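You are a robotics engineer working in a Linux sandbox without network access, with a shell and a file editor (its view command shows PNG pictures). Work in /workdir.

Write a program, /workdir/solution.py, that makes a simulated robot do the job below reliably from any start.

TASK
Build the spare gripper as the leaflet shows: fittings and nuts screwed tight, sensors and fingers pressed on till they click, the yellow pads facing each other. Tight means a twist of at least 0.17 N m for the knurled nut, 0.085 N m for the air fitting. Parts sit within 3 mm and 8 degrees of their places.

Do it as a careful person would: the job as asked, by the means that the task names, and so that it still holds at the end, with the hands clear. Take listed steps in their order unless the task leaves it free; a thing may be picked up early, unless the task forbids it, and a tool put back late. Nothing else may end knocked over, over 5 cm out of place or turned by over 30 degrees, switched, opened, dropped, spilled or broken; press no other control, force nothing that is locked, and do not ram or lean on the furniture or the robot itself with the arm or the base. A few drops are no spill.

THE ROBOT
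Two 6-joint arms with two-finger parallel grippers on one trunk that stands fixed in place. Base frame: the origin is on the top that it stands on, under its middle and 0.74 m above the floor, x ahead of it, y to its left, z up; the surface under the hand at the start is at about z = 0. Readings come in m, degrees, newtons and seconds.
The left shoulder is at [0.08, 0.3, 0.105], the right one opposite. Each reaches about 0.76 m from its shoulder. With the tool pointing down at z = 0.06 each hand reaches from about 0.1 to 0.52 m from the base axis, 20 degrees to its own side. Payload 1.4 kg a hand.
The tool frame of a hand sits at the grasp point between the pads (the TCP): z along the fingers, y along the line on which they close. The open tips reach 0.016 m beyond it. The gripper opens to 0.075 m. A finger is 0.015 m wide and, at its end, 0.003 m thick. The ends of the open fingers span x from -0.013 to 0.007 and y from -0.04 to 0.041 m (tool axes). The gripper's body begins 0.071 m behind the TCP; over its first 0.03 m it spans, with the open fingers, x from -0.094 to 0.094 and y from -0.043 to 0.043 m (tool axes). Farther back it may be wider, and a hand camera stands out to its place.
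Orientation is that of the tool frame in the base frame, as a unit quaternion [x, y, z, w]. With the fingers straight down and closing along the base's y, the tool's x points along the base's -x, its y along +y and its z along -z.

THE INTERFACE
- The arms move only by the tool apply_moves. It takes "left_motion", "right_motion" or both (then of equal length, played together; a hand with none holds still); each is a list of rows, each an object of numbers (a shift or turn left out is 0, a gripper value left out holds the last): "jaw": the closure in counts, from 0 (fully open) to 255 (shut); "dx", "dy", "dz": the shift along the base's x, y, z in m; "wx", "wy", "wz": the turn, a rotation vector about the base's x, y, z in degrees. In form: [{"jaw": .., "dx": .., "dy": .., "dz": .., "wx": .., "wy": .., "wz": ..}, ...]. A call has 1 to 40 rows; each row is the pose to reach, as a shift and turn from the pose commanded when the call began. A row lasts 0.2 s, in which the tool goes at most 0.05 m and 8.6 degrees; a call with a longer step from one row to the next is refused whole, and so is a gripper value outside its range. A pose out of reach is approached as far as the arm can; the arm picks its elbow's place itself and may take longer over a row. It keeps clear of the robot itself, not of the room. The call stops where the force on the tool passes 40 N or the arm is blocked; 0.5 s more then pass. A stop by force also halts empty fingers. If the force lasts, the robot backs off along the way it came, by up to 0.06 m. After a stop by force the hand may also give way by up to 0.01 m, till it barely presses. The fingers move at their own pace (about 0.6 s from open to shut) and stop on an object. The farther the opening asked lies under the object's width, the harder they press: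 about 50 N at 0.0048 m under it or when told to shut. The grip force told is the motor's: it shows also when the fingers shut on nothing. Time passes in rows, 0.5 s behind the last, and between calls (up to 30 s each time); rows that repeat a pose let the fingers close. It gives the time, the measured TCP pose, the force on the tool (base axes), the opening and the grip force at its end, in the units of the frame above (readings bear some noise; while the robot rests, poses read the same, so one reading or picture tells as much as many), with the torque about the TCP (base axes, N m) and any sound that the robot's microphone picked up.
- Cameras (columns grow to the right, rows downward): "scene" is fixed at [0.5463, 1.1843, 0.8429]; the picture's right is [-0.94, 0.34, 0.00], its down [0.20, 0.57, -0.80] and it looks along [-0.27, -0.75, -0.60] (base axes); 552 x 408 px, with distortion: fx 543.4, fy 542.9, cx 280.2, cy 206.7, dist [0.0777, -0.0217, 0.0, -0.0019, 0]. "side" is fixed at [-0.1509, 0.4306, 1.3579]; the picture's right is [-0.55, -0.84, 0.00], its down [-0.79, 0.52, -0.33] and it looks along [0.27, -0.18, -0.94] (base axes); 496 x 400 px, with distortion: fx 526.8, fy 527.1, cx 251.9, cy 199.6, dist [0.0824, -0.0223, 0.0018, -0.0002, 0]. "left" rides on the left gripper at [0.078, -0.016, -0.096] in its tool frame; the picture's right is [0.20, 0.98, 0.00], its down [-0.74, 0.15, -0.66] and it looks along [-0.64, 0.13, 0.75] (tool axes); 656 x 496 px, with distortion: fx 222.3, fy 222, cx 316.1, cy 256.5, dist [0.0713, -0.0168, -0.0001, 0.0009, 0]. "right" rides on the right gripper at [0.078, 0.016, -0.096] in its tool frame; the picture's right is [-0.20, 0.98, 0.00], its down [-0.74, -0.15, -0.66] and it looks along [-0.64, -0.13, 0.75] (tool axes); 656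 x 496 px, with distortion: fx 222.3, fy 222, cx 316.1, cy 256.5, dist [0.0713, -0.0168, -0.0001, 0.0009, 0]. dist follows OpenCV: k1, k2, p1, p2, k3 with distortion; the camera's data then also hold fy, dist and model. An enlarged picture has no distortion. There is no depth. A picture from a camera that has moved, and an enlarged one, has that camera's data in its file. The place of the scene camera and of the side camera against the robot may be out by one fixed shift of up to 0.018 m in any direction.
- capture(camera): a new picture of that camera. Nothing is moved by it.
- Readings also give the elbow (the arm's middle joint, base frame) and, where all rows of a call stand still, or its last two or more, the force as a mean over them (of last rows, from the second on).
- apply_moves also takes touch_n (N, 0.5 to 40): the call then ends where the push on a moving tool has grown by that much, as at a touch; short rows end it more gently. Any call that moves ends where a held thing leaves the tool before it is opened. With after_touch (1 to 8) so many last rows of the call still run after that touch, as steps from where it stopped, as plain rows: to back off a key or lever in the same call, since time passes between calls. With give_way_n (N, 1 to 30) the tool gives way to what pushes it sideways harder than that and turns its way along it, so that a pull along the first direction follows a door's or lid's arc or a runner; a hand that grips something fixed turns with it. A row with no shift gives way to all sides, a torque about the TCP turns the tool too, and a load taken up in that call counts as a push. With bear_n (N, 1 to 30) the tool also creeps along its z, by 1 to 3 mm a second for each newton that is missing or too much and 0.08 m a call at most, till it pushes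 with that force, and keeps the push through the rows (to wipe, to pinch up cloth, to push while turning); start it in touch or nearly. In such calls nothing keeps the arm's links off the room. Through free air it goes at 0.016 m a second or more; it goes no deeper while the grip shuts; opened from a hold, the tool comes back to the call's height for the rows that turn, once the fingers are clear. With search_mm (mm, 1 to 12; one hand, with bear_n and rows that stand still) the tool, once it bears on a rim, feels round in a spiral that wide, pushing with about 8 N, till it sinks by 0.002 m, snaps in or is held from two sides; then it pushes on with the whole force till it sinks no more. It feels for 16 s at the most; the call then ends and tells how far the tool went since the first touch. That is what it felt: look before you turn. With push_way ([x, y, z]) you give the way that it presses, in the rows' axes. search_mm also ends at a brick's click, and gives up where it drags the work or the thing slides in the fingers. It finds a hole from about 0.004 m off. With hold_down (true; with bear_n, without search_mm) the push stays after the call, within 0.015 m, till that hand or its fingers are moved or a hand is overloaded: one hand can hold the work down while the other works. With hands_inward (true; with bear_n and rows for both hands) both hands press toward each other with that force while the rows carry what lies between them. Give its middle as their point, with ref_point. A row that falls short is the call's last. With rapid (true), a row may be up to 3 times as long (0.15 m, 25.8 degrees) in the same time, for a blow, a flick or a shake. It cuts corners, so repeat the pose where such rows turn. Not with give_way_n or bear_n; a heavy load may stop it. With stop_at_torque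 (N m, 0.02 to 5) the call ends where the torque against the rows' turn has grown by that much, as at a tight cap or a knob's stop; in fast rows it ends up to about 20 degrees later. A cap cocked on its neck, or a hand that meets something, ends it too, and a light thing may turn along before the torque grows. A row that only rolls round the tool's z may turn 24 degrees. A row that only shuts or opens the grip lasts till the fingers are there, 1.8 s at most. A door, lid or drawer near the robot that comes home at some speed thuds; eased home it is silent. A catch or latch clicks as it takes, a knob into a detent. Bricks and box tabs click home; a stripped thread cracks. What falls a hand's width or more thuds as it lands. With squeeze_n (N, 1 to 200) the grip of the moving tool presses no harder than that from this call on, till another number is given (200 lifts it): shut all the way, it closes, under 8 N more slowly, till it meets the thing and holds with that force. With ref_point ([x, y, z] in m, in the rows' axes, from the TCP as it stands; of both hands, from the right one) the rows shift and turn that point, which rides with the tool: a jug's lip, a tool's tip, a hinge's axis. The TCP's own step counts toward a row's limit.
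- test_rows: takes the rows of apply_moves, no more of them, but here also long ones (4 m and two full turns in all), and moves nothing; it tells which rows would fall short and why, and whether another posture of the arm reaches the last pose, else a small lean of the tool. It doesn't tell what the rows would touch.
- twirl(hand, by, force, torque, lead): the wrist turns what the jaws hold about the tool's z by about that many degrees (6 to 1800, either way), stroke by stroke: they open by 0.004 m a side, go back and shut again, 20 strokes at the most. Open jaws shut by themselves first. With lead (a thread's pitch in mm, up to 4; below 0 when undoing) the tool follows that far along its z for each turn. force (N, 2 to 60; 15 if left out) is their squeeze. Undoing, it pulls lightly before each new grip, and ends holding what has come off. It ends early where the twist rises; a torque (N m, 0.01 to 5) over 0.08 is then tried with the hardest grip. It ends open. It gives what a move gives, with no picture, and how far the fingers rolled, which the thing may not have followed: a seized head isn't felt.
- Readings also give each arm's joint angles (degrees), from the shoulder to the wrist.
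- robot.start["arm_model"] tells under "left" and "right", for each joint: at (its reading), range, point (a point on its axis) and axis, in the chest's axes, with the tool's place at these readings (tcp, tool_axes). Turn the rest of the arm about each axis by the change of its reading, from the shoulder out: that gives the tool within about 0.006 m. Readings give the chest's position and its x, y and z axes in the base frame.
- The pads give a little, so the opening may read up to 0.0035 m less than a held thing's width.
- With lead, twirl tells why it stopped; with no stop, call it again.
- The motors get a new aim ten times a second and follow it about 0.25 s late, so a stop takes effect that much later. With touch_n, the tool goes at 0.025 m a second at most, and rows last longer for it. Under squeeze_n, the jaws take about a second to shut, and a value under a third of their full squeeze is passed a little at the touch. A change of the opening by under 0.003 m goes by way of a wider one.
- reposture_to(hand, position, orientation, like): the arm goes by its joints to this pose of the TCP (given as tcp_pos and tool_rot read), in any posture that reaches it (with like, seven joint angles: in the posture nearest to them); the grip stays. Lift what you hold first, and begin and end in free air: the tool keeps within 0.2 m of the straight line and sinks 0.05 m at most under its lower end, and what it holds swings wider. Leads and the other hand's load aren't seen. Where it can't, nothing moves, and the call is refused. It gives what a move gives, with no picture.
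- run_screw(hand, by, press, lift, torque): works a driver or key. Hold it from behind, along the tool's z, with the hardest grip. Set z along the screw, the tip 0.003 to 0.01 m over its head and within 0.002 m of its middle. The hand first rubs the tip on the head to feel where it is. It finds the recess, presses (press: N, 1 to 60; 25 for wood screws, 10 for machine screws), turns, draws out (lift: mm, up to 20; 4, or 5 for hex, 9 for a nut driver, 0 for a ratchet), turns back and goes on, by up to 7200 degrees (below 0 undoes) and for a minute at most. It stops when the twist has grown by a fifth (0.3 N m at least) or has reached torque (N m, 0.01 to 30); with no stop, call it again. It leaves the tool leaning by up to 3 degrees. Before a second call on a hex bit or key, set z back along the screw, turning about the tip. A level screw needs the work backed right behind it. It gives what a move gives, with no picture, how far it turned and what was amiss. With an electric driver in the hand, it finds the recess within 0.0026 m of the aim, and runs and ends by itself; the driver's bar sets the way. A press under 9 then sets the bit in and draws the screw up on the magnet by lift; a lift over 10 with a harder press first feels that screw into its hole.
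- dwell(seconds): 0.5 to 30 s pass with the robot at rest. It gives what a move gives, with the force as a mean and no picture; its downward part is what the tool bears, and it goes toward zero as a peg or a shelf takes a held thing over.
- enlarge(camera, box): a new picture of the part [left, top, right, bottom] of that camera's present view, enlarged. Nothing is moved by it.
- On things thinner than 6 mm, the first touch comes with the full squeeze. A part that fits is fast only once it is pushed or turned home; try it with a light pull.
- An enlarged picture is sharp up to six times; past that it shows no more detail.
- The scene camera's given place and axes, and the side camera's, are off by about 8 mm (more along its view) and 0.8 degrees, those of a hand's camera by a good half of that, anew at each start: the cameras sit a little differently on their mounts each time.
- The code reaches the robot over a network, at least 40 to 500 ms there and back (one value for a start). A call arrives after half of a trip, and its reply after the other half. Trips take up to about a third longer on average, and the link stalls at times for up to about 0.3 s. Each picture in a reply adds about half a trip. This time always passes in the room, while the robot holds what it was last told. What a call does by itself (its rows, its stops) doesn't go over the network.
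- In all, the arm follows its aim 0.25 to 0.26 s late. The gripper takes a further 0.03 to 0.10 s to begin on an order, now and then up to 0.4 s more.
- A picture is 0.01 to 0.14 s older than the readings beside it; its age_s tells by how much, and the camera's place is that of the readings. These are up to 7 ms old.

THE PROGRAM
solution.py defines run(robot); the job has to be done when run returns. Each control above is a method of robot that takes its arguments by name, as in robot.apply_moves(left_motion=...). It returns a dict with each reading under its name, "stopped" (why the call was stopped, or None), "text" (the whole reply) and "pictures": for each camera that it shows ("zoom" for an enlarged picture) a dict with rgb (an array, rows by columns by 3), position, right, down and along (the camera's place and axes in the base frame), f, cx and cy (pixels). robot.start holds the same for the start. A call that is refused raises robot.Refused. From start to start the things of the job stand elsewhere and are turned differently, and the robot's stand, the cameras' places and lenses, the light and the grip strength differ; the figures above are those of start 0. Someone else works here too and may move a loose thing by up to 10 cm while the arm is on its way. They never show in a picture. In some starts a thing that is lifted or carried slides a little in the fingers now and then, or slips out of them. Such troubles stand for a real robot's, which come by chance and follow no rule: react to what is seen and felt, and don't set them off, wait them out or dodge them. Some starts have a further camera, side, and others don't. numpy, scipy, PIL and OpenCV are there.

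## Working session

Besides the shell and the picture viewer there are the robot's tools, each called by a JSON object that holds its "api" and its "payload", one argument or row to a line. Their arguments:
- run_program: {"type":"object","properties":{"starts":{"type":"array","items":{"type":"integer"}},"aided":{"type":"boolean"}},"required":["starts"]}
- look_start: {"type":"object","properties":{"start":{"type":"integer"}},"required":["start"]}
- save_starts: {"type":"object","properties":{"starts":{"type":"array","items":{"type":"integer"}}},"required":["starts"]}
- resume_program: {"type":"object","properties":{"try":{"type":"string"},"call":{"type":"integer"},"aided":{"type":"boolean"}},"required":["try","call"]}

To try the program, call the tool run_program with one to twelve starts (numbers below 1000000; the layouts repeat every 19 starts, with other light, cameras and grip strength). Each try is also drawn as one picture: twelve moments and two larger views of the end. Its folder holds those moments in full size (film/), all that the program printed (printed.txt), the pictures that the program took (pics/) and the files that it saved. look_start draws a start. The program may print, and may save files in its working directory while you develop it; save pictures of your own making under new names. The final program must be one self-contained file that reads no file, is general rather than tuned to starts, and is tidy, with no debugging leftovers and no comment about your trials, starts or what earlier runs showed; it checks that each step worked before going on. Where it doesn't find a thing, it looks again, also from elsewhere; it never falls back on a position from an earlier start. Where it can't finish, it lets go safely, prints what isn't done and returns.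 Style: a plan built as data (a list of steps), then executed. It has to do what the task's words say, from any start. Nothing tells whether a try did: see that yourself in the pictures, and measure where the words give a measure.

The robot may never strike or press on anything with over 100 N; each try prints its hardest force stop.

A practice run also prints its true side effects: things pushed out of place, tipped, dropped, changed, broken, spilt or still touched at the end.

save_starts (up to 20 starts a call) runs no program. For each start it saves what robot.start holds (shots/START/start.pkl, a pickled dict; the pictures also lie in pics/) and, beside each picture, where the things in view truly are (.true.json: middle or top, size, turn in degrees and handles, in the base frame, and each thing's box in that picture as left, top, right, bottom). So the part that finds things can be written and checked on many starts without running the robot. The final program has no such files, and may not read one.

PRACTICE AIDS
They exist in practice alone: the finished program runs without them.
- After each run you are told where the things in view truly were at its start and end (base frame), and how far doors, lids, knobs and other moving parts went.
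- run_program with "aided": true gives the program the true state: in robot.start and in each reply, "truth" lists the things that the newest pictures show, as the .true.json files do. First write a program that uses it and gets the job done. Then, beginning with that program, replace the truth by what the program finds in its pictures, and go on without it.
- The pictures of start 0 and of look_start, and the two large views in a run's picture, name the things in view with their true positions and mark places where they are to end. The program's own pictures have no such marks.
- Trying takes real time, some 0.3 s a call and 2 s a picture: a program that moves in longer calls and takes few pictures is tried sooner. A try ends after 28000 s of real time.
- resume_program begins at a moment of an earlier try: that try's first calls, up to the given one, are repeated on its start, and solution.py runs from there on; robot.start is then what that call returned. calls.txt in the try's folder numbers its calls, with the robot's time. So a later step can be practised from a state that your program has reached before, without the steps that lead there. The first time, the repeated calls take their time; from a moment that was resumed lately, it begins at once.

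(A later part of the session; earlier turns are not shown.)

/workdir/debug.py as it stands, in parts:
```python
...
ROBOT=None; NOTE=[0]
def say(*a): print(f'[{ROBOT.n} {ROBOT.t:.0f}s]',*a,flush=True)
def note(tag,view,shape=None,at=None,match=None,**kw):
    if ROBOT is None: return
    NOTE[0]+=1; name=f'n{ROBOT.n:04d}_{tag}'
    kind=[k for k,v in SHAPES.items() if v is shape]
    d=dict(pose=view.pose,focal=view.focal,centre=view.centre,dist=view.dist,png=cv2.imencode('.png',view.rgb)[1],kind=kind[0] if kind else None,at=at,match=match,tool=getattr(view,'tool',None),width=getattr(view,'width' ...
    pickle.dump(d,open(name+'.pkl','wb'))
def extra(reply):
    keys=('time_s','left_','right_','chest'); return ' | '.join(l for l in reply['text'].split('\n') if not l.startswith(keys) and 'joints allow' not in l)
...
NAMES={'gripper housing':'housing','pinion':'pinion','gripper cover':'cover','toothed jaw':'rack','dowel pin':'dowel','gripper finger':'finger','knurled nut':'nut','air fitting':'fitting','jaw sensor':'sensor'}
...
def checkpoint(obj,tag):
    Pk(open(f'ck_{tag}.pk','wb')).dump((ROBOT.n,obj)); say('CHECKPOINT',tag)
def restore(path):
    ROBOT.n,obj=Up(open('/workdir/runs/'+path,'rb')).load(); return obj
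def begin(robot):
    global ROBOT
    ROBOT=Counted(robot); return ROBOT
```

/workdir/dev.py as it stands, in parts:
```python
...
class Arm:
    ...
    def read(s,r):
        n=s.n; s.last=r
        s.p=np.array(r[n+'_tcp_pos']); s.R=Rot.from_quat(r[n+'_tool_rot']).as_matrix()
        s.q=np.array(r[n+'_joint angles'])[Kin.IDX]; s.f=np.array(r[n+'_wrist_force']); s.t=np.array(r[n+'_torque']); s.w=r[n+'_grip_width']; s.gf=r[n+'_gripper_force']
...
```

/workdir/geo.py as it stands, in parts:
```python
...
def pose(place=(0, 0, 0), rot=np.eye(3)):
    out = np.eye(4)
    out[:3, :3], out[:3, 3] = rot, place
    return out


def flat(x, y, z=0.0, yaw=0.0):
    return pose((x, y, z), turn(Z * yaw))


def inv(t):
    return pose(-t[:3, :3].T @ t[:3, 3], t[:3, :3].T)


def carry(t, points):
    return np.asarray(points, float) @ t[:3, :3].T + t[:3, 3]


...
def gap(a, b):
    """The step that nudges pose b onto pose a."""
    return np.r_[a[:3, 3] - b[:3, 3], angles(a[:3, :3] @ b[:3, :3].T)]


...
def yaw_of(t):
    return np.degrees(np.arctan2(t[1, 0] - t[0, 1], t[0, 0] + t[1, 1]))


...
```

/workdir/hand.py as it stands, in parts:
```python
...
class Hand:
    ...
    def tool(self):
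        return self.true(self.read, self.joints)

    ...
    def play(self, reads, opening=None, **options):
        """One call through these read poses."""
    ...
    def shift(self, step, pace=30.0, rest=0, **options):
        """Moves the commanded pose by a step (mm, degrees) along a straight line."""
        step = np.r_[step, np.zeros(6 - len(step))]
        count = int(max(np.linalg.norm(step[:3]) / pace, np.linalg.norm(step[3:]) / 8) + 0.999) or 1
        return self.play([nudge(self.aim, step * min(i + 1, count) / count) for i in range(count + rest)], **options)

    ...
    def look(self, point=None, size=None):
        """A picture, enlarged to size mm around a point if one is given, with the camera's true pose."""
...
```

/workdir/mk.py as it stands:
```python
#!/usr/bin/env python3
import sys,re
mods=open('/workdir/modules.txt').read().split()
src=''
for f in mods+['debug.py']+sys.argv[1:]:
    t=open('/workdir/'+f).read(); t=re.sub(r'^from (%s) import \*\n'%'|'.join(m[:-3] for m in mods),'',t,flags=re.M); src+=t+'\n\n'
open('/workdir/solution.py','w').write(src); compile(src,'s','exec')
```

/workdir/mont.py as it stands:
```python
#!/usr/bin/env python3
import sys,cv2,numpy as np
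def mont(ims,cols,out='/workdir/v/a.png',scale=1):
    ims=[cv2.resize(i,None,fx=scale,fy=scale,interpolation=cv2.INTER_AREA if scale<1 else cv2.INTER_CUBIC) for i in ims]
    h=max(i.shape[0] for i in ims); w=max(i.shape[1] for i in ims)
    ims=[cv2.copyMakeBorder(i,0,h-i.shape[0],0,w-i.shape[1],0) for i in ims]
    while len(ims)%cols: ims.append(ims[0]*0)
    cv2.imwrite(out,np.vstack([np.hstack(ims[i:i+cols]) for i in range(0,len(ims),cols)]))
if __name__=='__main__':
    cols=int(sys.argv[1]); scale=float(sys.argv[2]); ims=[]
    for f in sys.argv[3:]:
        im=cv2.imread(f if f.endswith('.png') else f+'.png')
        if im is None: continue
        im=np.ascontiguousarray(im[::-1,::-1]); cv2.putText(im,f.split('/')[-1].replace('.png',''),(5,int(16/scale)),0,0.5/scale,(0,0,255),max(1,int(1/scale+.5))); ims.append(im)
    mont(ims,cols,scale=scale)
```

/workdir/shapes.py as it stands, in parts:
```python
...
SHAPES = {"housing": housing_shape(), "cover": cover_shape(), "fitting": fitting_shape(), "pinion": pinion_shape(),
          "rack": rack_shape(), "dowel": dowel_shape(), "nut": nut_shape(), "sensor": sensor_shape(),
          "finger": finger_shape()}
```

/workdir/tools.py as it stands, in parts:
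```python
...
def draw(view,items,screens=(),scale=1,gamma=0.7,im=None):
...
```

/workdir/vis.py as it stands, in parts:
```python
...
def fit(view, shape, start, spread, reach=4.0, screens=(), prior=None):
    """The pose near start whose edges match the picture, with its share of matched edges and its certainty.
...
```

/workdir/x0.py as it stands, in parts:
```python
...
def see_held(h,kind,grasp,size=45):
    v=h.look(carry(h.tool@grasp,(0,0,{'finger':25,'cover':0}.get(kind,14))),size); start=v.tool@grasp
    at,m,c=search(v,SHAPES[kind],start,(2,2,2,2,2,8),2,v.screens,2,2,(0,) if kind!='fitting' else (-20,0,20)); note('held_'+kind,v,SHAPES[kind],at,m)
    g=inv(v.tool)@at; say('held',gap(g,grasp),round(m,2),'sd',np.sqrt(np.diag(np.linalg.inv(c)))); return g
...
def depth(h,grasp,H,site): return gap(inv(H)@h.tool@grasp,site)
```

```bash
cd /workdir && cat arm.py hand.py
```

```text
from geo import *
DOWN = np.diag([-1.0, 1.0, -1.0])
JOINTS = [0, 1, 3, 4, 5, 6]


class Chain:
    """An arm's kinematics, from the robot's own description."""

    def __init__(self, model, chest):
        self.rest = np.array(model["at"])[JOINTS]
        self.limits = np.array(model["range"])[JOINTS]
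        self.points = (np.array(model["point"])[JOINTS] + chest) * 1000
        self.axes = np.array([unit(model["axis"][i]) for i in JOINTS])
        self.tool = pose((np.array(model["tcp"]) + chest) * 1000, squared(np.array(model["tool_axes"]).T))

    def links(self, joints):
        """The tool's pose, and the points and axes of the joints."""
        frame, points, axes = np.eye(4), np.zeros((6, 3)), np.zeros((6, 3))
        for i in range(6):
            points[i], axes[i] = carry(frame, self.points[i]), frame[:3, :3] @ self.axes[i]
            rot = turn(self.axes[i] * (joints[i] - self.rest[i]))
            frame = frame @ pose(self.points[i] - rot @ self.points[i], rot)
        return frame @ self.tool, points, axes

    def slopes(self, joints):
        """The tool's pose, and its step (mm, degrees) for one degree of each joint."""
        tool, points, axes = self.links(joints)
        return tool, np.r_[np.radians(np.cross(axes, tool[:3, 3] - points)).T, axes.T]

    def solve(self, goal, seed=None):
        """Joints for a tool pose and their least margin to the limits in degrees (negative: out of reach)."""
        joints = self.guess(goal) if seed is None else np.array(seed, float)
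        weight = np.array([1, 1, 1, 5, 5, 5.0])
        for _ in range(25):
            tool, slopes = self.slopes(joints)
            error, slopes = gap(goal, tool) * weight, slopes * weight[:, None]
            if np.abs(error).max() < 0.02:
                return joints, min((joints - self.limits[:, 0]).min(), (self.limits[:, 1] - joints).min())
            step = slopes.T @ np.linalg.solve(slopes @ slopes.T + 0.01 * np.eye(6), error)
            joints += step * min(1, 25 / np.abs(step).max())
        return joints, -99.0

    def guess(self, goal):
        wrist = carry(goal, (-44, 0, -166)) - self.points[0]
        bearing = np.degrees(np.arctan2(wrist[1], wrist[0]))
        roll = wrap(np.degrees(np.arctan2(-goal[0, 1], goal[1, 1])) - bearing)
        return np.array([bearing * np.sign(self.axes[0, 2]), 15, 100, 60, 90, roll * np.sign(self.axes[5, 2])])
from shapes import *
from arm import *

OPEN = 75.0
CAMERA = {side: pose((78, -16 * k, -96.2), squared(np.array(
    [[0.203 * k, -0.7386, -0.6428], [0.9792, 0.1536 * k, 0.1324 * k], [0.001 * k, -0.6563, 0.7545]])))
    for side, k in (("left", 1), ("right", -1))}


class Trouble(Exception):
    """A step that didn't work."""


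class Calibration:
    """Kalman filter over both arms' errors and the housing's place.

    For each arm: joint offsets (6), the stand's shift and lean (6), the camera's seat (6) and sag (3).
    """
    SIZE = 21

    def __init__(self):
        arm = np.r_[1, 1, 1, 1.2, 1, 2, 2.5, 2.5, 2, 0.4, 0.4, 0.3, 6, 6, 6, 0.5, 0.5, 0.5, 0.3, 0.3, 0.4]
        self.state = np.r_[np.tile(np.r_[np.zeros(18), 0.1, 0.3, 0.7], 2), np.zeros(3)]
        self.spread = np.diag(np.r_[arm, arm, 30, 30, 10] ** 2)
        for index in (9, 10):
            both = [index, index + self.SIZE]
            self.spread[np.ix_(both, both)] += 1.2 ** 2

    def housing(self, state=None):
        x, y, yaw = (self.state if state is None else state)[-3:]
        return flat(x, y, TOP, yaw)

    def loosen_housing(self, shift, yaw):
        self.spread[-3:, -3:] += np.diag(np.array([shift, shift, yaw], float) ** 2)

    def update(self, misfit, noise):
        """Takes in a measurement; misfit(state) is what it differs by from what a state predicts."""
        base = misfit(self.state)
        slopes = np.array([misfit(self.state + 0.01 * e) - base for e in np.eye(len(self.state))]).T / 0.01
        total = slopes @ self.spread @ slopes.T + noise
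        gain = self.spread @ slopes.T @ np.linalg.inv(total)
        self.state = self.state - gain @ base
        self.spread = self.spread - gain @ total @ gain.T
        return float(base @ np.linalg.solve(total, base))


class Hand:
    """One arm with its gripper and camera. Poses are true ones (mm) unless they are called read."""

    def __init__(self, robot, side, calibration):
        self.robot, self.side, self.calibration = robot, side, calibration
        self.chain = Chain(robot.start["arm_model"][side], np.array(robot.start["chest position"]))
        first = 0 if side == "left" else Calibration.SIZE
        self.share = slice(first, first + Calibration.SIZE)
        self.lens = View(robot.start["pictures"][side])
        self.seat = CAMERA[side]
        self.take(robot.start)
        self.aim = self.read

    def take(self, reply):
        value = lambda name: np.array(reply[f"{self.side}_{name}"], float)
        self.read = pose(value("tcp_pos") * 1000, Rotation.from_quat(value("tool_rot")).as_matrix())
        self.joints, self.force, self.torque = value("joint angles")[JOINTS], value("wrist_force"), value("torque")
        self.width, self.squeeze = float(value("grip_width")) * 1000, float(value("gripper_force"))
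        self.reply = reply
        return reply

    def corrector(self, read, joints):
        """A function that gives the true tool pose for a state of the calibration."""
        tool, points, axes = self.chain.links(joints)
        slopes = np.r_[np.radians(np.cross(axes, tool[:3, 3] - points)).T, axes.T]
        masses = [(points[2], 1.0), (points[3], 0.5), (carry(tool, (-40, 0, -110)), 1.0)]
        moments = np.array([sum(mass * np.cross(Z, points[j] - at) @ -axes[j] for at, mass in masses[j - 1:])
                            for j in (1, 2, 3)]) / -300
        stand = pose(self.chain.points[0] * (1, 1, 0))

        def true_tool(state):
            errors = state[self.share]
            offsets = errors[:6] + np.r_[0, errors[18:] * moments, 0, 0]
            return nudge(stand, errors[6:12]) @ inv(stand) @ nudge(read, slopes @ offsets)
        return true_tool

    def true(self, read, joints):
        return self.corrector(read, joints)(self.calibration.state)

    @property
    def tool(self):
        return self.true(self.read, self.joints)

    def mount(self, state=None):
        return nudge(self.seat, (self.calibration.state if state is None else state)[self.share][12:18])

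    def solve(self, goal, seed=None):
        """The read pose, the joints and their margin that put the tool at goal."""
        joints, margin = self.chain.solve(goal, seed)
        if margin < -20:
            return goal, joints, margin
        read = nudge(goal, gap(goal, self.true(goal, joints)))
        read = nudge(read, gap(goal, self.true(read, joints)))
        return (read,) + self.chain.solve(read, joints)

    def play(self, reads, opening=None, **options):
        """One call through these read poses."""
        rows = []
        for read in reads:
            step = gap(read, self.aim)
            rows.append(dict(zip(("dx", "dy", "dz", "wx", "wy", "wz"), map(float, np.r_[step[:3] / 1000, step[3:]]))))
            if opening is not None:
                rows[-1]["jaw"] = int(round(255 * (1 - np.clip(opening / OPEN, 0, 1))))
        self.take(self.robot.apply_moves(**{f"{self.side}_motion": rows}, **options))
        self.aim = self.read if self.reply["stopped"] or "bear_n" in options else reads[-1]
        return self.reply

    def shift(self, step, pace=30.0, rest=0, **options):
        """Moves the commanded pose by a step (mm, degrees) along a straight line."""
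        step = np.r_[step, np.zeros(6 - len(step))]
        count = int(max(np.linalg.norm(step[:3]) / pace, np.linalg.norm(step[3:]) / 8) + 0.999) or 1
        return self.play([nudge(self.aim, step * min(i + 1, count) / count) for i in range(count + rest)], **options)

    def line(self, goal, **options):
        return self.shift(gap(goal, self.tool), **options)

    def settle(self, goal, within=0.6, tries=6):
        """Corrects the command till the tool has got to goal in spite of the joints' friction."""
        for _ in range(tries):
            error = gap(goal, self.tool)
            if np.linalg.norm(error * (1, 1, 0.5, 0.6, 0.6, 0.3)) < within:
                break
            self.shift(error * 0.8)
        return gap(goal, self.tool)

    def swing(self, stations, **options):
        """Goes through joint positions, straight in the joints."""
        self.aim = nudge(self.aim, 0.5 * gap(self.read, self.aim))
        offset = inv(self.chain.links(self.joints)[0]) @ self.read
        reads, last = [], self.chain.solve(self.aim @ inv(offset), self.joints)[0]
        for station in stations:
            fine = [self.chain.links(last + (station - last) * i / 12)[0] for i in range(13)]
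            steps = np.array([gap(b, a) for a, b in zip(fine, fine[1:])])
            count = int(12 * max(np.linalg.norm(steps[:, :3], axis=1).max() / 42,
                                 np.linalg.norm(steps[:, 3:], axis=1).max() / 8) + 1)
            reads += [self.chain.links(last + (station - last) * (i + 1) / count)[0] @ offset for i in range(count)]
            last = station
        for first in range(0, len(reads), 20):
            if self.play(reads[first:first + 20], **options)["stopped"]:
                raise Trouble(f"the {self.side} arm was stopped on its way: {self.reply['stopped']}")

    def grip(self, opening, **options):
        return self.play([self.aim], opening=opening, **options)

    def look(self, point=None, size=None):
        """A picture, enlarged to size mm around a point if one is given, with the camera's true pose."""
        if point is None:
            picture = self.robot.capture(camera=self.side)["pictures"][self.side]
        else:
            self.lens.pose = self.tool @ self.mount()
            half = np.clip(size / 2 * self.lens.scale(np.asarray(point)), 41.5, 247) * np.array([1.31, 1])
            middle = np.clip(self.lens.project(point), half, self.lens.rgb.shape[1::-1] - half)
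            box = [int(v) for v in np.r_[middle - half, middle + half]]
            picture = self.robot.enlarge(camera=self.side, box=box)["pictures"]["zoom"]
        view = View(picture)
        view.corrector = self.corrector(view.pose @ inv(self.seat), self.joints)
        view.hand, view.width = self, self.width
        return self.place(view)

    def place(self, view):
        view.tool = view.corrector(self.calibration.state)
        view.pose = view.tool @ self.mount()
        view.screens = [(claw_shape(view.width), view.tool, 0.6)]
        return view

    def find_camera(self):
        """Learns where the camera sits from the fingers that it sees."""
        for opening in (OPEN, 20.0):
            self.grip(opening)
            view = self.look(carry(self.tool, (0, 0, -8)), 45 + opening * 0.55)
            view.pose, claws = self.mount(), claw_shape(opening)
            starts = [pose(view.pose[:3, :3] @ (a, b, 0)) for a in range(-12, 13, 3) for b in range(-12, 13, 3)]
            blur = view.scale(np.zeros(3)) * 1.5
            starts.sort(key=lambda at: -Edges(view, claws, at, 2 * blur, blur=2.0).support(at, blur).mean())
            at, match, certainty = max((fit(view, claws, at, (8, 8, 8, 0.3, 0.3, 0.3), 3) for at in starts[:5]),
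                                       key=lambda result: result[1])
            note("claws", view, claws, at, match)
            if match > 0.5:
                noise = np.linalg.inv(certainty) * 4 + np.diag([0.25, 0.25, 0.25, 0.3, 0.3, 0.3]) ** 2
                self.calibration.update(lambda state: gap(view.pose @ inv(self.mount(state)), at), noise)

    def learn(self, view, at, certainty):
        """Takes a sighting of the housing into the calibration."""
        seen = view.pose
        relative = inv(seen) @ at
        noise = np.linalg.inv(certainty) * 9 + np.diag([0.5, 0.5, 0.35, 0.12, 0.12, 0.15]) ** 2
        surprise = self.calibration.update(
            lambda state: gap(view.corrector(state) @ self.mount(state) @ relative, self.calibration.housing(state)), noise)
        self.place(view)
        return surprise
```

```bash
cd /workdir && cat debug.py x0.py x1.py show.py
```

```text
import pickle, sys, time, copy, os
np.set_printoptions(precision=2,suppress=True,linewidth=200)
class Counted:
    def __init__(s,robot): s.__dict__.update(robot=robot,n=0,start=robot.start,Refused=robot.Refused,t=0,truth=robot.start.get('truth'))
    def __getattr__(s,name):
        f=getattr(s.robot,name)
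        def call(**kw):
            try: r=f(**kw)
            finally: s.n+=1
            s.t=r.get('time_s',s.t)
            if r.get('truth'): s.truth=r['truth']
            return r
        return call
ROBOT=None; NOTE=[0]
def say(*a): print(f'[{ROBOT.n} {ROBOT.t:.0f}s]',*a,flush=True)
def note(tag,view,shape=None,at=None,match=None,**kw):
    if ROBOT is None: return
    NOTE[0]+=1; name=f'n{ROBOT.n:04d}_{tag}'
    kind=[k for k,v in SHAPES.items() if v is shape]
    d=dict(pose=view.pose,focal=view.focal,centre=view.centre,dist=view.dist,png=cv2.imencode('.png',view.rgb)[1],kind=kind[0] if kind else None,at=at,match=match,tool=getattr(view,'tool',None),width=getattr(view,'width',None),side=getattr(getattr(view,'hand',None),'side',None),**kw)
    pickle.dump(d,open(name+'.pkl','wb'))
def extra(reply):
    keys=('time_s','left_','right_','chest'); return ' | '.join(l for l in reply['text'].split('\n') if not l.startswith(keys) and 'joints allow' not in l)
def state(h,tag=''):
    say(tag,'p',h.tool[:3,3],'lag',gap(h.read,h.aim)[:3].round(1),'f',h.force,'tq',h.torque,f'w {h.width:.1f} g {h.squeeze:.0f}',extra(h.reply))
NAMES={'gripper housing':'housing','pinion':'pinion','gripper cover':'cover','toothed jaw':'rack','dowel pin':'dowel','gripper finger':'finger','knurled nut':'nut','air fitting':'fitting','jaw sensor':'sensor'}
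def true_things(truth=None):
    out={}
    for t in truth or ROBOT.truth:
        if t['name'] in NAMES:
            k=NAMES[t['name']]; at=flat(t['centre'][0]*1000,t['centre'][1]*1000,t['foot_top_z'][0]*1000,t['yaw'])
            out.setdefault(k,[]).append(at@flat(0,2.5,TOP) if k=='housing' else at)
    return out
class Pk(pickle.Pickler):
    def persistent_id(s,o):
        if isinstance(o,Counted): return ('robot',)
        if isinstance(o,type) and globals().get(o.__name__) is o and o.__module__ in ('<run_path>','__main__'): return ('cls',o.__name__)
        if isinstance(o,Shape):
            for k,v in SHAPES.items():
                if v is o: return ('shape',k)
        if type(o).__name__=='function' and '<locals>' in o.__qualname__: return ('none',)
class Up(pickle.Unpickler):
    def persistent_load(s,p): return ROBOT if p[0]=='robot' else globals()[p[1]] if p[0]=='cls' else SHAPES[p[1]] if p[0]=='shape' else None
def checkpoint(obj,tag):
    Pk(open(f'ck_{tag}.pk','wb')).dump((ROBOT.n,obj)); say('CHECKPOINT',tag)
def restore(path):
    ROBOT.n,obj=Up(open('/workdir/runs/'+path,'rb')).load(); return obj
def begin(robot):
    global ROBOT
    ROBOT=Counted(robot); return ROBOT
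def level(tool_yaw,lean=0): return pose((0,0,0),turn(Z*tool_yaw)@turn(-Y*lean)@DOWN)
def at_tool(p,yaw,lean=0): return pose(p)@level(yaw,lean)
def bearing(h,p): d=p[:2]-h.chain.points[0][:2]; return np.degrees(np.arctan2(d[1],d[0]))
def goto(h,goal,**kw):
    r,q,m=h.solve(goal); assert m>0,(goal,q,m); h.swing([q],**kw)
def search(view,shape,start,spread,reach,screens,span=9,step=3,yaws=(0,)):
    blur=view.scale(start[:3,3])*step/2
    starts=[nudge(start,np.r_[view.pose[:3,:3]@(a,b,0),0,0,y]) for a in np.arange(-span,span+.1,step) for b in np.arange(-span,span+.1,step) for y in yaws]
    starts.sort(key=lambda at:-Edges(view,shape,at,2*blur,screens,blur=2.0).support(at,blur).mean())
    return max((fit(view,shape,at,spread,reach,screens,prior=nudge(start,gap(at,start)*(0,0,0,0,0,1))) for at in starts[:4]),key=lambda r:r[1])
def see_housing(h,screens=(),wide=False,point=None,size=150):
    H=h.calibration.housing(); v=h.look(H[:3,3] if point is None else point,size); sc=v.screens+list(screens)
    at,m,c=search(v,SHAPES['housing'],H,(10,10,10,2,2,3),6,sc,12,6) if wide else fit(v,SHAPES['housing'],H,(3,3,2,.5,.5,2),3,sc)
    note('housing',v,SHAPES['housing'],at,m); g=gap(at,H); rel=inv(v.pose)@at
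    s=h.learn(v,at,c) if m>0.45 else None
    say('housing',g,round(m,2),s and round(s,1)); return v.pose@rel,v
def setup(robot):
    cal=Calibration(); hands={s:Hand(robot,s,cal) for s in('left','right')}
    T=true_things(); H=T['housing'][0]; cal.state[-3:]=H[0,3],H[1,3],yaw_of(H); cal.spread[-3:,-3:]=np.eye(3)*0.3
    for s,h in hands.items():
        h.shift([0,0,25]); h.find_camera(); say(s,cal.state[h.share][12:18]); h.grip(OPEN)
        b=bearing(h,H[:3,3]); home=h.joints
        for y,l in [(-70,5),(0,20),(70,5)]:
            goto(h,at_tool(H[:3,3]+(0,0,100)+turn(Z*(b+y))@X*20,b+y,l)); h.shift([0,0,0]); see_housing(h,wide=True)
        say(cal.state[h.share]); h.swing([home])
    return dict(cal=cal,hands=hands,T=T)
def see_held(h,kind,grasp,size=45):
    v=h.look(carry(h.tool@grasp,(0,0,{'finger':25,'cover':0}.get(kind,14))),size); start=v.tool@grasp
    at,m,c=search(v,SHAPES[kind],start,(2,2,2,2,2,8),2,v.screens,2,2,(0,) if kind!='fitting' else (-20,0,20)); note('held_'+kind,v,SHAPES[kind],at,m)
    g=inv(v.tool)@at; say('held',gap(g,grasp),round(m,2),'sd',np.sqrt(np.diag(np.linalg.inv(c)))); return g
def pick(h,kind,at,yaw,offset,opening,lean=0,size=60,squeeze=None):
    if yaw is None: yaw=bearing(h,at[:3,3])
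    rel=inv(at)@at_tool(carry(at,offset),yaw,lean); hover=50 if kind!='finger' else 45
    goto(h,pose((0,0,hover))@at@rel,opening=opening); h.shift([0,0,0])
    v=h.look(carry(at,(0,0,15)),size); a2,m,c=search(v,SHAPES[kind],at,(6,6,2,.4,.4,5),3,v.screens,6); note('part_'+kind,v,SHAPES[kind],a2,m); say(kind,gap(a2,at),round(m,2))
    at=flat(*a2[:3,3],yaw_of(a2)); goal=at@rel
    h.line(pose((0,0,8))@goal); h.line(goal); e=h.settle(goal); say('settled',e)
    grasp=inv(h.tool)@at; h.grip(0,**({'squeeze_n':squeeze} if squeeze else {})); state(h,'gripped'); h.shift([0,0,50]); state(h,'lifted')
    return see_held(h,kind,grasp,45 if kind not in('rack','finger','cover') else {'cover':120}.get(kind,70))
def over(h,kind,grasp,site,yaw,screens=(),clear=4):
    """brings the part's bottom over the site (housing frame pose); yaw None: round"""
    def goal(H,up):
        t=H@site@pose((0,0,up))
        if yaw is not None:
            g=t@inv(grasp); t=t@flat(0,0,0,yaw-np.degrees(np.arctan2(-g[0,1],g[1,1])))
        return t@inv(grasp)
    H=h.calibration.housing(); h.calibration.loosen_housing(2,1)
    goto(h,goal(H,32)); h.shift([0,0,0]); H,v=see_housing(h,list(screens)+[(SHAPES[kind],h.tool@grasp,1.0)])
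    h.line(goal(H,clear+6)); h.line(goal(H,clear)); say('settled',h.settle(goal(H,clear)))
    H,v=see_housing(h,list(screens)+[(SHAPES[kind],h.tool@grasp,1.0)],point=carry(H@site,(0,0,5)),size=80)
    say('settled',h.settle(goal(H,clear),0.5)); return H
def depth(h,grasp,H,site): return gap(inv(H)@h.tool@grasp,site)
def run(robot):
    robot=begin(robot); W=restore('008_start2/ck_picked.pk')
    h=W['hands']['right']; T=W['T']; g=W['g']
    site=flat(25,-53.9); H=over(h,'fitting',g,site,bearing(h,carry(W['cal'].housing(),site[:3,3]))+50); W['H']=H; checkpoint(W,'over')
    for i in range(8): h.shift([0,0,0]); say(depth(h,g,H,site),h.joints)
    for i in range(3): h.take(robot.dwell(seconds=1)); say('dwell',depth(h,g,H,site),h.joints)
    h.shift([0,0,-14],pace=2,touch_n=6); state(h,'down'); say(depth(h,g,H,site)); see_held(h,'fitting',g)
    h.play([h.aim]*5,bear_n=8); state(h,'bear'); say(depth(h,g,H,site)); see_held(h,'fitting',g); checkpoint(W,'in')
    for i in range(2):
        h.take(robot.twirl(hand='right',by=1500,force=15,torque=0.12,lead=1.0)); h.aim=h.read; state(h,'twirl'); say(depth(h,g,H,site)); note('tw',h.look(carry(H@site,(0,0,15)),60))
        say([t for t in robot.truth if t['name'] in('air fitting','gripper housing')])
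    h.shift([0,0,20]); note('end',h.look(carry(H@site,(0,0,15)),60))
#!/usr/bin/env python3
import sys; sys.path.insert(0,'/workdir')
from tools import *; from shapes import *
def loadn(f):
    d=pickle.load(open(f,'rb')); v=View.__new__(View); v.rgb=cv2.imdecode(d['png'],1); v.pose=d['pose']; v.focal=d['focal']; v.centre=d['centre']; v.dist=d['dist']; v._tones={}; v.d=d
    v.tool=d['tool']; v.width=d['width']; v.screens=[(claw_shape(d['width']),d['tool'],0.6)] if d['tool'] is not None else []; return v
if __name__=='__main__':
    cols=int(sys.argv[1]); sc=float(sys.argv[2]); ims=[]
    for f in sys.argv[3:]:
        v=loadn(f); d=v.d; im=draw(v,[(SHAPES[d['kind']],d['at'])] if d['kind'] and d['at'] is not None else [],v.screens,gamma=0.6)
        if d['side']: im=flip(im)
        cv2.putText(im,f.split('/')[-1][1:-4]+(f" {d['match']:.2f}" if d['match'] else ''),(5,int(14/sc)),0,0.45/sc,(0,255,255),max(1,int(1/sc+.5))); ims.append(im)
    mont(ims,cols,scale=sc)
```

```bash
cd /workdir && ls runs runs/009_start2 && cat runs/009_start2/printed.txt | cut -c1-420 && tail -20 runs/009_start2/calls.txt | cut -c1-300; cat tools.py; cat truth.py
```

```text
runs:
002_start6
003_start2
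004_start2
005_start2
006_start2
007_start2
008_start2
009_start2

runs/009_start2:
calls.txt
ck_in.pk
ck_over.pk
film
film.png
n0049_housing.pkl
n0058_housing.pkl
n0073_held_fitting.pkl
n0075_held_fitting.pkl
n0077_tw.pkl
n0079_tw.pkl
n0081_end.pkl
pics
printed.txt
solution.py
[49 62s] housing [ 0.23 -1.1   1.28 -0.22 -0.18  0.06] 0.73 3.2
[57 68s] settled [0.56 0.38 0.44 0.24 0.06 0.05]
[58 68s] housing [ 0.45 -0.22  0.16 -0.05 -0.67 -0.44] 0.64 6.2
[60 70s] settled [ 0.09  0.07 -0.12  0.05 -0.18  0.01]
[60 70s] CHECKPOINT over
[61 71s] [ -0.28   0.22   4.01   0.2   -0.07 104.27] [ 52.1  40.3  61.1  78.8  88.2 -47.4]
[62 72s] [ -0.28   0.22   4.01   0.2   -0.07 104.27] [ 52.1  40.3  61.1  78.8  88.2 -47.4]
[63 72s] [ -0.28   0.22   4.01   0.2   -0.07 104.27] [ 52.1  40.3  61.1  78.8  88.2 -47.4]
[64 73s] [ -0.28   0.22   4.01   0.2   -0.07 104.27] [ 52.1  40.3  61.1  78.8  88.2 -47.4]
[65 74s] [ -0.28   0.22   4.01   0.2   -0.07 104.27] [ 52.1  40.3  61.1  78.8  88.2 -47.4]
[66 75s] [ -0.28   0.22   4.01   0.2   -0.07 104.27] [ 52.1  40.3  61.1  78.8  88.2 -47.4]
[67 76s] [ -0.26   0.21   4.02   0.2   -0.07 104.27] [ 52.1  40.2  61.1  78.8  88.2 -47.4]
[68 76s] [ -0.26   0.21   4.02   0.2   -0.07 104.27] [ 52.1  40.2  61.1  78.8  88.2 -47.4]
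[69 78s] dwell [ -0.26   0.21   4.02   0.2   -0.07 104.27] [ 52.1  40.2  61.1  78.8  88.2 -47.4]
[70 80s] dwell [ -0.36   0.19   4.12   0.2   -0.07 104.27] [ 52.1  40.2  61.1  78.8  88.2 -47.4]
[71 81s] dwell [ -0.36   0.19   4.12   0.2   -0.07 104.27] [ 52.1  40.2  61.1  78.8  88.2 -47.4]
[72 82s] down p [332.32  10.46  68.46] lag [0. 0. 0.] f [-0.2 -0.8 -0.5] tq [-0.03 -0.05 -0.08] w 18.6 g 51 stopped in row 4 (right hand): the force on the tool changed by as much as was asked; the commanded pose now lies on the row's line, as far along as the tool got
[72 82s] [ -1.51  -0.15  -0.37   0.2   -0.07 104.11]
[73 82s] held [-0.08  0.2   0.14 -0.29  0.26  1.58] 0.63 sd [0.05 0.08 0.11 0.1  0.1  0.24]
[74 85s] bear p [333.06  11.05  66.5 ] lag [0. 0. 0.] f [0.8 1.5 5.1] tq [-0.01  0.02 -0.02] w 18.6 g 51 
[74 85s] [ -0.22  -0.83  -2.34  -0.93  -0.5  104.26]
[75 85s] held [-0.01  0.17  0.03 -0.23  0.22  1.84] 0.62 sd [0.05 0.08 0.11 0.1  0.1  0.24]
[75 85s] CHECKPOINT in
[76 149s] twirl p [337.56   4.45  53.46] lag [0. 0. 0.] f [ 0.1 -0.1  0.3] tq [ 0.06 -0.04  0.01] w 74.8 g 0 fingers rolled: 152.0 | strokes: 4
[76 149s] [ -4.65  -5.21 -15.37   3.61  -0.59 -72.13]
[77 149s] [{'name': 'gripper housing', 'centre': [0.276, 0.004, 0.03], 'size': [0.17, 0.133, 0.06], 'yaw': 73.0, 'tilt': 0, 'foot_top_z': [0.0, 0.06]}, {'name': 'air fitting', 'centre': [0.334, 0.008, 0.056], 'size': [0.021, 0.018, 0.036], 'yaw': 31.0, 'tilt': 0, 'foot_top_z': [0.038, 0.074]}, {'name': 'air fitting', 'centre': [0.195, -0.32, 0.018], 'size': [0.021, 0.018, 0.036], 'yaw': 110.0, 'tilt': 0, 'foot_top_z'
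[78 225s] twirl p [340.21  -0.93  53.42] lag [0. 0. 0.] f [ 0.2 -0.9  0. ] tq [ 0.01  0.   -0.01] w 75.0 g 0 fingers rolled: 3.0 | strokes: 3
[78 225s] [ -9.32  -8.61 -15.41   4.41   0.75 -73.19]
[79 225s] [{'name': 'gripper housing', 'centre': [0.276, 0.004, 0.03], 'size': [0.17, 0.133, 0.06], 'yaw': 73.0, 'tilt': 0, 'foot_top_z': [0.0, 0.06]}, {'name': 'air fitting', 'centre': [0.337, 0.009, 0.056], 'size': [0.021, 0.018, 0.036], 'yaw': 45.0, 'tilt': 0, 'foot_top_z': [0.038, 0.074]}, {'name': 'air fitting', 'centre': [0.195, -0.32, 0.018], 'size': [0.021, 0.018, 0.036], 'yaw': 110.0, 'tilt': 0, 'foot_top_z'
62 71.6 s apply_moves
63 72.4 s apply_moves
64 73.2 s apply_moves
65 74.0 s apply_moves
66 74.8 s apply_moves
67 75.6 s apply_moves
68 76.3 s apply_moves
69 77.9 s dwell
70 79.5 s dwell
71 81.1 s dwell
72 82.5 s apply_moves
73 82.5 s enlarge
74 84.8 s apply_moves
75 84.8 s enlarge
76 149.4 s twirl
77 149.5 s enlarge
78 225.2 s twirl
79 225.3 s enlarge
80 226.1 s apply_moves
81 226.2 s enlarge
import pickle,glob,time
from vis import *
from mont import mont
np.set_printoptions(precision=2,suppress=True,linewidth=200)
def load(f):
    p=pickle.load(open(f if f.endswith('.pkl') else f+'.pkl','rb')); v=View(p); v.meta=p; return v
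def draw(view,items,screens=(),scale=1,gamma=0.7,im=None):
    if im is None:
        im=(255*(view.rgb[:,:,::-1]/255.)**gamma).astype(np.uint8); im=cv2.resize(im,None,fx=scale,fy=scale,interpolation=cv2.INTER_CUBIC)
    for sh,at in items:
        e=Edges(view,sh,at,4,screens)
        if len(e.points)==0: continue
        for p,s in zip(e.pixels,e.support(at)):
            u,v=((p+0.5)*scale-0.5).round().astype(int); im[max(v,0):v+2,max(u,0):u+2]=(0,255,0) if s>0.4 else (0,0,255)
    return im
def flip(im): return np.ascontiguousarray(im[::-1,::-1])
def refine(make,P,free,views,poses,spread,screens=None,iters=(3,2,1.5,1,1),fixpose=False):
    """joint fit of dimensions P[free] and per-view poses"""
    P=dict(P); poses=list(poses); pri=list(poses); P0=dict(P)
    for w in iters:
        sh=make(P); alts=[make({**P,k:P[k]+1e-3}) for k in free]; n=len(free)
        H=np.zeros((n+6*len(views),)*2); g=np.zeros(len(H))
        for i,(v,at) in enumerate(zip(views,poses)):
            e=Edges(v,sh,at,3*w+2,screens[i] if screens else ()); eye=carry(inv(at),v.pose[:3,3]); base=e.offset(at)
            J=np.zeros((len(base),len(H)))
            for j,a in enumerate(alts):
                pts=a.outline(eye)[0]
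                if len(pts)==len(e.keep): J[:,j]=((v.project(carry(at,pts[e.keep]))-e.pixels)*e.normals).sum(1)/1e-3
            J[:,n+6*i:n+6*i+6]=np.array([e.offset(nudge(at,0.01*d))-base for d in np.eye(6)]).T/0.01
            goal,wt=e.pull(base,w); wt=wt/(w*w+1); H+=J.T@(J*wt[:,None]); g+=J.T@(wt*goal)
            S=np.diag(1/np.array(spread,float)**2); H[n+6*i:n+6*i+6,n+6*i:n+6*i+6]+=S; g[n+6*i:n+6*i+6]-=S@gap(at,pri[i])
        H[:n,:n]+=np.eye(n)*0.5; g[:n]-=0.5*np.array([P[k]-P0[k] for k in free])
        d=np.linalg.solve(H,g)
        for j,k in enumerate(free): P[k]+=d[j]
        poses=[nudge(at,d[n+6*i:n+6*i+6]) for i,at in enumerate(poses)]
    sd=np.sqrt(np.diag(np.linalg.inv(H)))
    print(' '.join(f'{k}={P[k]:.2f}±{sd[j]:.2f}' for j,k in enumerate(free)))
    return P,poses
import json,glob
def things(i):
    out=[]
    for f in sorted(glob.glob(f'/workdir/shots/{i}/pics/*.true.json')):
        for t in json.load(open(f))['things']:
            if not any(o['name']==t['name'] and o['centre']==t['centre'] for o in out): out.append(t)
    return out
```

View /workdir/start0/pics/000_scene.png

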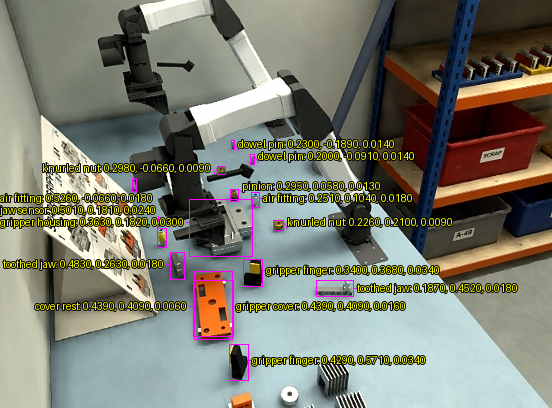

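```bash
cd /workdir && cat > x1.py <<'EOF'
def spin(h,axis,by,step=20,rest=0,**kw):
    n=int(abs(by)/step+0.999); c=pose(axis)
    return h.play([c@flat(0,0,0,by*min(i+1,n)/n)@inv(c)@h.aim for i in range(n+rest)],**kw)
def roll(h,by,step=20,rest=0,**kw):
    n=int(abs(by)/step+0.999)
    return h.play([h.aim@flat(0,0,0,by*min(i+1,n)/n) for i in range(n+rest)],**kw)
def run(robot):
    robot=begin(robot); W=restore('009_start2/ck_in.pk')
    h=W['hands']['right']; T=W['T']; g=W['g']; H=W['H']; site=flat(25,-53.9)
    def rep(tag): 
        d=depth(h,g,H,site); say(tag,'d',d[:3],'tilt',(inv(H)@h.tool@g)[:2,2]*57.3,f'yaw {yaw_of(inv(H)@h.tool@g):.1f}','q',h.joints,'f',h.force,'tq',h.torque,f'w {h.width:.1f} g {h.squeeze:.0f}',extra(h.reply))
    def tru(): say([(t['centre'],t['yaw'],t['tilt']) for t in robot.truth if t['name'] in('air fitting','gripper housing')])
    rep('start')
    for i in range(5):
        roll(h,30,10,bear_n=8); rep('roll')
    see_held(h,'fitting',g); tru()
    h.shift([0,0,4],pace=1,touch_n=6); rep('pull'); see_held(h,'fitting',g); tru()
    checkpoint(W,'rolled')
EOF
./mk.py x0.py x1.py
```

```text
(no output)
```

{"api": "resume_program", "payload": {
  "try": "009_start2",
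  "call": 75,
  "aided": true
}}

```text
start 2: the program ran to its end; ended at 93 s after 8 calls; force stops 0; side effects: gr fitting0 is still touched; picture: runs/010_start2/film.png
truly, at the start (base frame, m): gripper housing middle [0.276, 0.004, 0.03], turned 73.0 degrees; pinion middle [0.405, -0.069, 0.013], turned 113.0 degrees; gripper cover middle [0.405, 0.227, 0.016], turned -85.0 degrees; toothed jaw middle [0.197, 0.245, 0.018], turned 4.0 degrees; dowel pin middle [0.174, -0.221, 0.014], turned -32.0 degrees; toothed jaw middle [0.457, 0.39, 0.018], turned 141.0 degrees; dowel pin middle [0.363, -0.371, 0.014], turned 20.0 degrees; gripper finger middle [0.239, 0.156, 0.034], turned 162.0 degrees; knurled nut middle [0.307, -0.135, 0.009], turned 35.0 degrees; air fitting middle [0.304, -0.191, 0.018], turned 103.0 degrees; jaw sensor middle [0.263, -0.267, 0.024], turned -92.0 degrees; gripper finger middle [0.304, 0.294, 0.034], turned -160.0 degrees; knurled nut middle [0.587, -0.25, 0.009], turned -50.0 degrees; air fitting middle [0.195, -0.32, 0.018], turned 110.0 degrees; jaw sensor middle [0.311, -0.308, 0.024], turned -47.0 degrees; pin holder middle [0.4, -0.304, 0.013], turned -110.0 degrees
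truly, at the end (base frame, m): gripper housing middle [0.276, 0.004, 0.03], turned 73.0 degrees; pinion middle [0.405, -0.069, 0.013], turned 113.0 degrees; gripper cover middle [0.405, 0.227, 0.016], turned -85.0 degrees; toothed jaw middle [0.197, 0.245, 0.018], turned 4.0 degrees; dowel pin middle [0.174, -0.221, 0.014], turned -32.0 degrees; toothed jaw middle [0.457, 0.39, 0.018], turned 141.0 degrees; gripper finger middle [0.239, 0.156, 0.034], turned 162.0 degrees; knurled nut middle [0.307, -0.135, 0.009], turned 35.0 degrees; air fitting middle [0.34, 0.01, 0.056], turned 25.0 degrees; jaw sensor middle [0.263, -0.267, 0.024], turned -92.0 degrees; gripper finger middle [0.304, 0.294, 0.034], turned -160.0 degrees; knurled nut middle [0.587, -0.25, 0.009], turned -50.0 degrees; air fitting middle [0.195, -0.32, 0.018], turned 110.0 degrees; jaw sensor middle [0.311, -0.308, 0.024], turned -47.0 degrees; cover rest middle [0.405, 0.227, 0.006], turned -85.0 degrees; orange load plug middle [0.448, 0.459, 0.028], turned 0.0 degrees
[75 0s] start d [-0.22 -0.83 -2.34] tilt [-0.9   0.16] yaw 104.3 q [ 52.   39.   64.5  75.7  88.2 -47.5] f [0.8 1.5 5.1] tq [-0.01  0.02 -0.02] w 18.6 g 51 
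[76 86s] roll d [-1.76 -2.05 -2.92] tilt [-0.95  0.28] yaw 74.8 q [ 49.6  41.6  60.3  76.7  88.8 -20.6] f [-3.3 -3.3  4.1] tq [-0.02  0.05  0.08] w 18.5 g 51 
[77 87s] roll d [-1.97 -3.91 -3.13] tilt [-1.92 -0.37] yaw 44.8 q [46.3 41.5 60.5 75.9 88.2  6.2] f [-2.5 -3.2  6.9] tq [-0.02 -0.12 -0.03] w 18.5 g 51 
[78 88s] roll d [-0.13 -3.01 -2.78] tilt [-3.46 -1.51] yaw 15.4 q [43.3 38.6 65.7 73.  87.  32.8] f [-1.1 -4.   7.9] tq [-0.02 -0.07  0.05] w 18.5 g 51 
[79 90s] roll d [ 1.03 -4.97 -2.45] tilt [-5.15 -2.33] yaw -15.2 q [40.7 34.1 73.6 69.2 85.9 60.8] f [ 2.6  0.4 10.3] tq [-0.21 -0.03 -0.02] w 18.5 g 50 
[80 91s] roll d [ 3.3  -6.09 -2.51] tilt [-7.01 -2.74] yaw -45.5 q [39.4 28.6 82.9 64.8 84.8 89.9] f [-3.5 -4.1  6.9] tq [-0.07 -0.11  0.1 ] w 18.5 g 52 
[81 91s] held [-0.07  0.19 -0.37 -0.14 -0.58  2.58] 0.68 sd [0.06 0.06 0.12 0.1  0.11 0.23]
[81 91s] [([0.276, 0.004, 0.03], 73.0, 0), ([0.34, 0.01, 0.056], 25.0, 7), ([0.195, -0.32, 0.018], 110.0, 0)]
[82 93s] pull d [ 3.66 -5.88 -2.21] tilt [-7.02 -2.73] yaw -45.7 q [39.4 28.6 82.9 64.8 84.7 90. ] f [-1.3 -2.5  4.6] tq [-0.07  0.01  0.06] w 18.4 g 51 
[83 93s] held [-0.1   0.19 -0.38 -0.13 -0.7   2.74] 0.69 sd [0.06 0.06 0.12 0.1  0.1  0.23]
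[83 93s] [([0.276, 0.004, 0.03], 73.0, 0), ([0.34, 0.01, 0.056], 25.0, 7), ([0.195, -0.32, 0.018], 110.0, 0)]
[83 93s] CHECKPOINT rolled
```

```bash
cd /workdir && ./show.py 2 1 runs/009_start2/n0058*.pkl runs/009_start2/n0075*.pkl runs/009_start2/n0077*.pkl runs/010_start2/n0081*.pkl; ls runs/010_start2 runs/010_start2/film
```

```text
runs/010_start2:
calls.txt
ck_rolled.pk
film
film.png
n0081_held_fitting.pkl
n0083_held_fitting.pkl
pics
printed.txt
solution.py

runs/010_start2/film:
00_58s.png
01_64s.png
02_64s.png
03_69s.png
04_75s.png
05_75s.png
06_81s.png
07_81s.png
08_86s.png
09_93s.png
10_93s.png
11_93s.png
```

View /workdir/v/a.png

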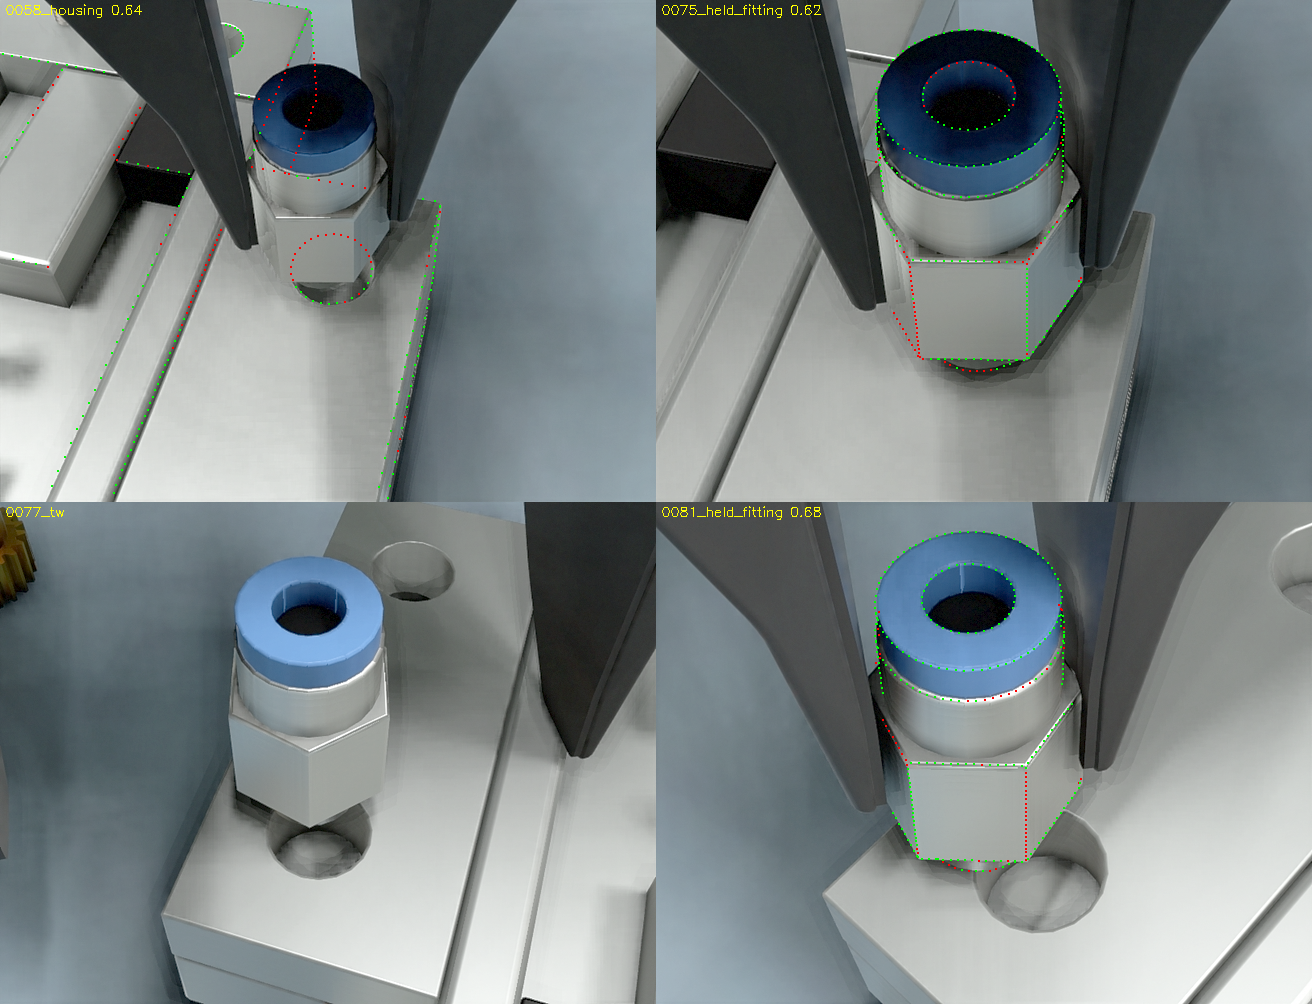

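```bash
cd /workdir && cat >> x0.py <<'EOF'
def spin(h,axis,by,step=20,rest=0,**kw):
    n=int(abs(by)/step+0.999); c=pose(axis)
    return h.play([c@flat(0,0,0,by*min(i+1,n)/n)@inv(c)@h.aim for i in range(n+rest)],**kw)
def roll(h,by,step=20,rest=0,**kw):
    n=int(abs(by)/step+0.999)
    return h.play([h.aim@flat(0,0,0,by*min(i+1,n)/n) for i in range(n+rest)],**kw)
def report(h,g,H,site,tag):
    d=depth(h,g,H,site); say(tag,'d',d[:3],'tilt',(inv(H)@h.tool@g)[:2,2]*57.3,f'yaw {yaw_of(inv(H)@h.tool@g):.1f}','q',h.joints,'f',h.force,'tq',h.torque,f'w {h.width:.1f} g {h.squeeze:.0f}',extra(h.reply))
def tru(*names): say([(t['centre'],t['yaw'],t['tilt']) for t in ROBOT.truth if NAMES.get(t['name']) in names])
def both(h,kind,g,H,site,size=80):
    """held part against the housing, in one picture"""
    v=h.look(carry(H@site,(0,0,5)),size); at,m,c=fit(v,SHAPES[kind],v.tool@g,(2,2,2,2,2,8),2,v.screens)
    H2,m2,c2=fit(v,SHAPES['housing'],H,(3,3,3,1,1,2),4,v.screens+[(SHAPES[kind],at,1.0)]); note('both',v,SHAPES['housing'],H2,m2,more=[(kind,at)])
    r=inv(H2)@at; say('SEEN',gap(r,site)[:3],'tilt',r[:2,2]*57.3,round(m,2),round(m2,2),'sd',np.sqrt(np.diag(np.linalg.inv(c2))))
EOF
cat > x1.py <<'EOF'
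def run(robot):
    robot=begin(robot); W=restore('009_start2/ck_in.pk')
    h=W['hands']['right']; T=W['T']; g=W['g']; H=W['H']; site=flat(25,-53.9)
    rep=lambda tag: report(h,g,H,site,tag)
    rep('start'); both(h,'fitting',g,H,site); tru('fitting','housing')
    h.play([h.aim]*2,bear_n=10,search_mm=4); rep('search'); both(h,'fitting',g,H,site); tru('fitting','housing')
    checkpoint(W,'found')
    for i in range(3):
        roll(h,30,10,bear_n=8); rep('roll')
    both(h,'fitting',g,H,site); tru('fitting','housing')
    h.shift([0,0,5],pace=1,touch_n=8); rep('pull'); both(h,'fitting',g,H,site); tru('fitting','housing')
EOF
python3 - <<'EOF'
import re
s=open('/workdir/show.py').read()
s=s.replace("im=draw(v,[(SHAPES[d['kind']],d['at'])] if d['kind'] and d['at'] is not None else [],v.screens,gamma=0.6)","more=[(SHAPES[k],a) for k,a in d.get('more',[])]; im=draw(v,[(SHAPES[d['kind']],d['at'])] if d['kind'] and d['at'] is not None else [],v.screens+[(s,a,1.0) for s,a in more],gamma=0.6); im=draw(v,more,v.screens,im=im)")
open('/workdir/show.py','w').write(s)
EOF
./mk.py x0.py x1.py
```

```text
(no output)
```

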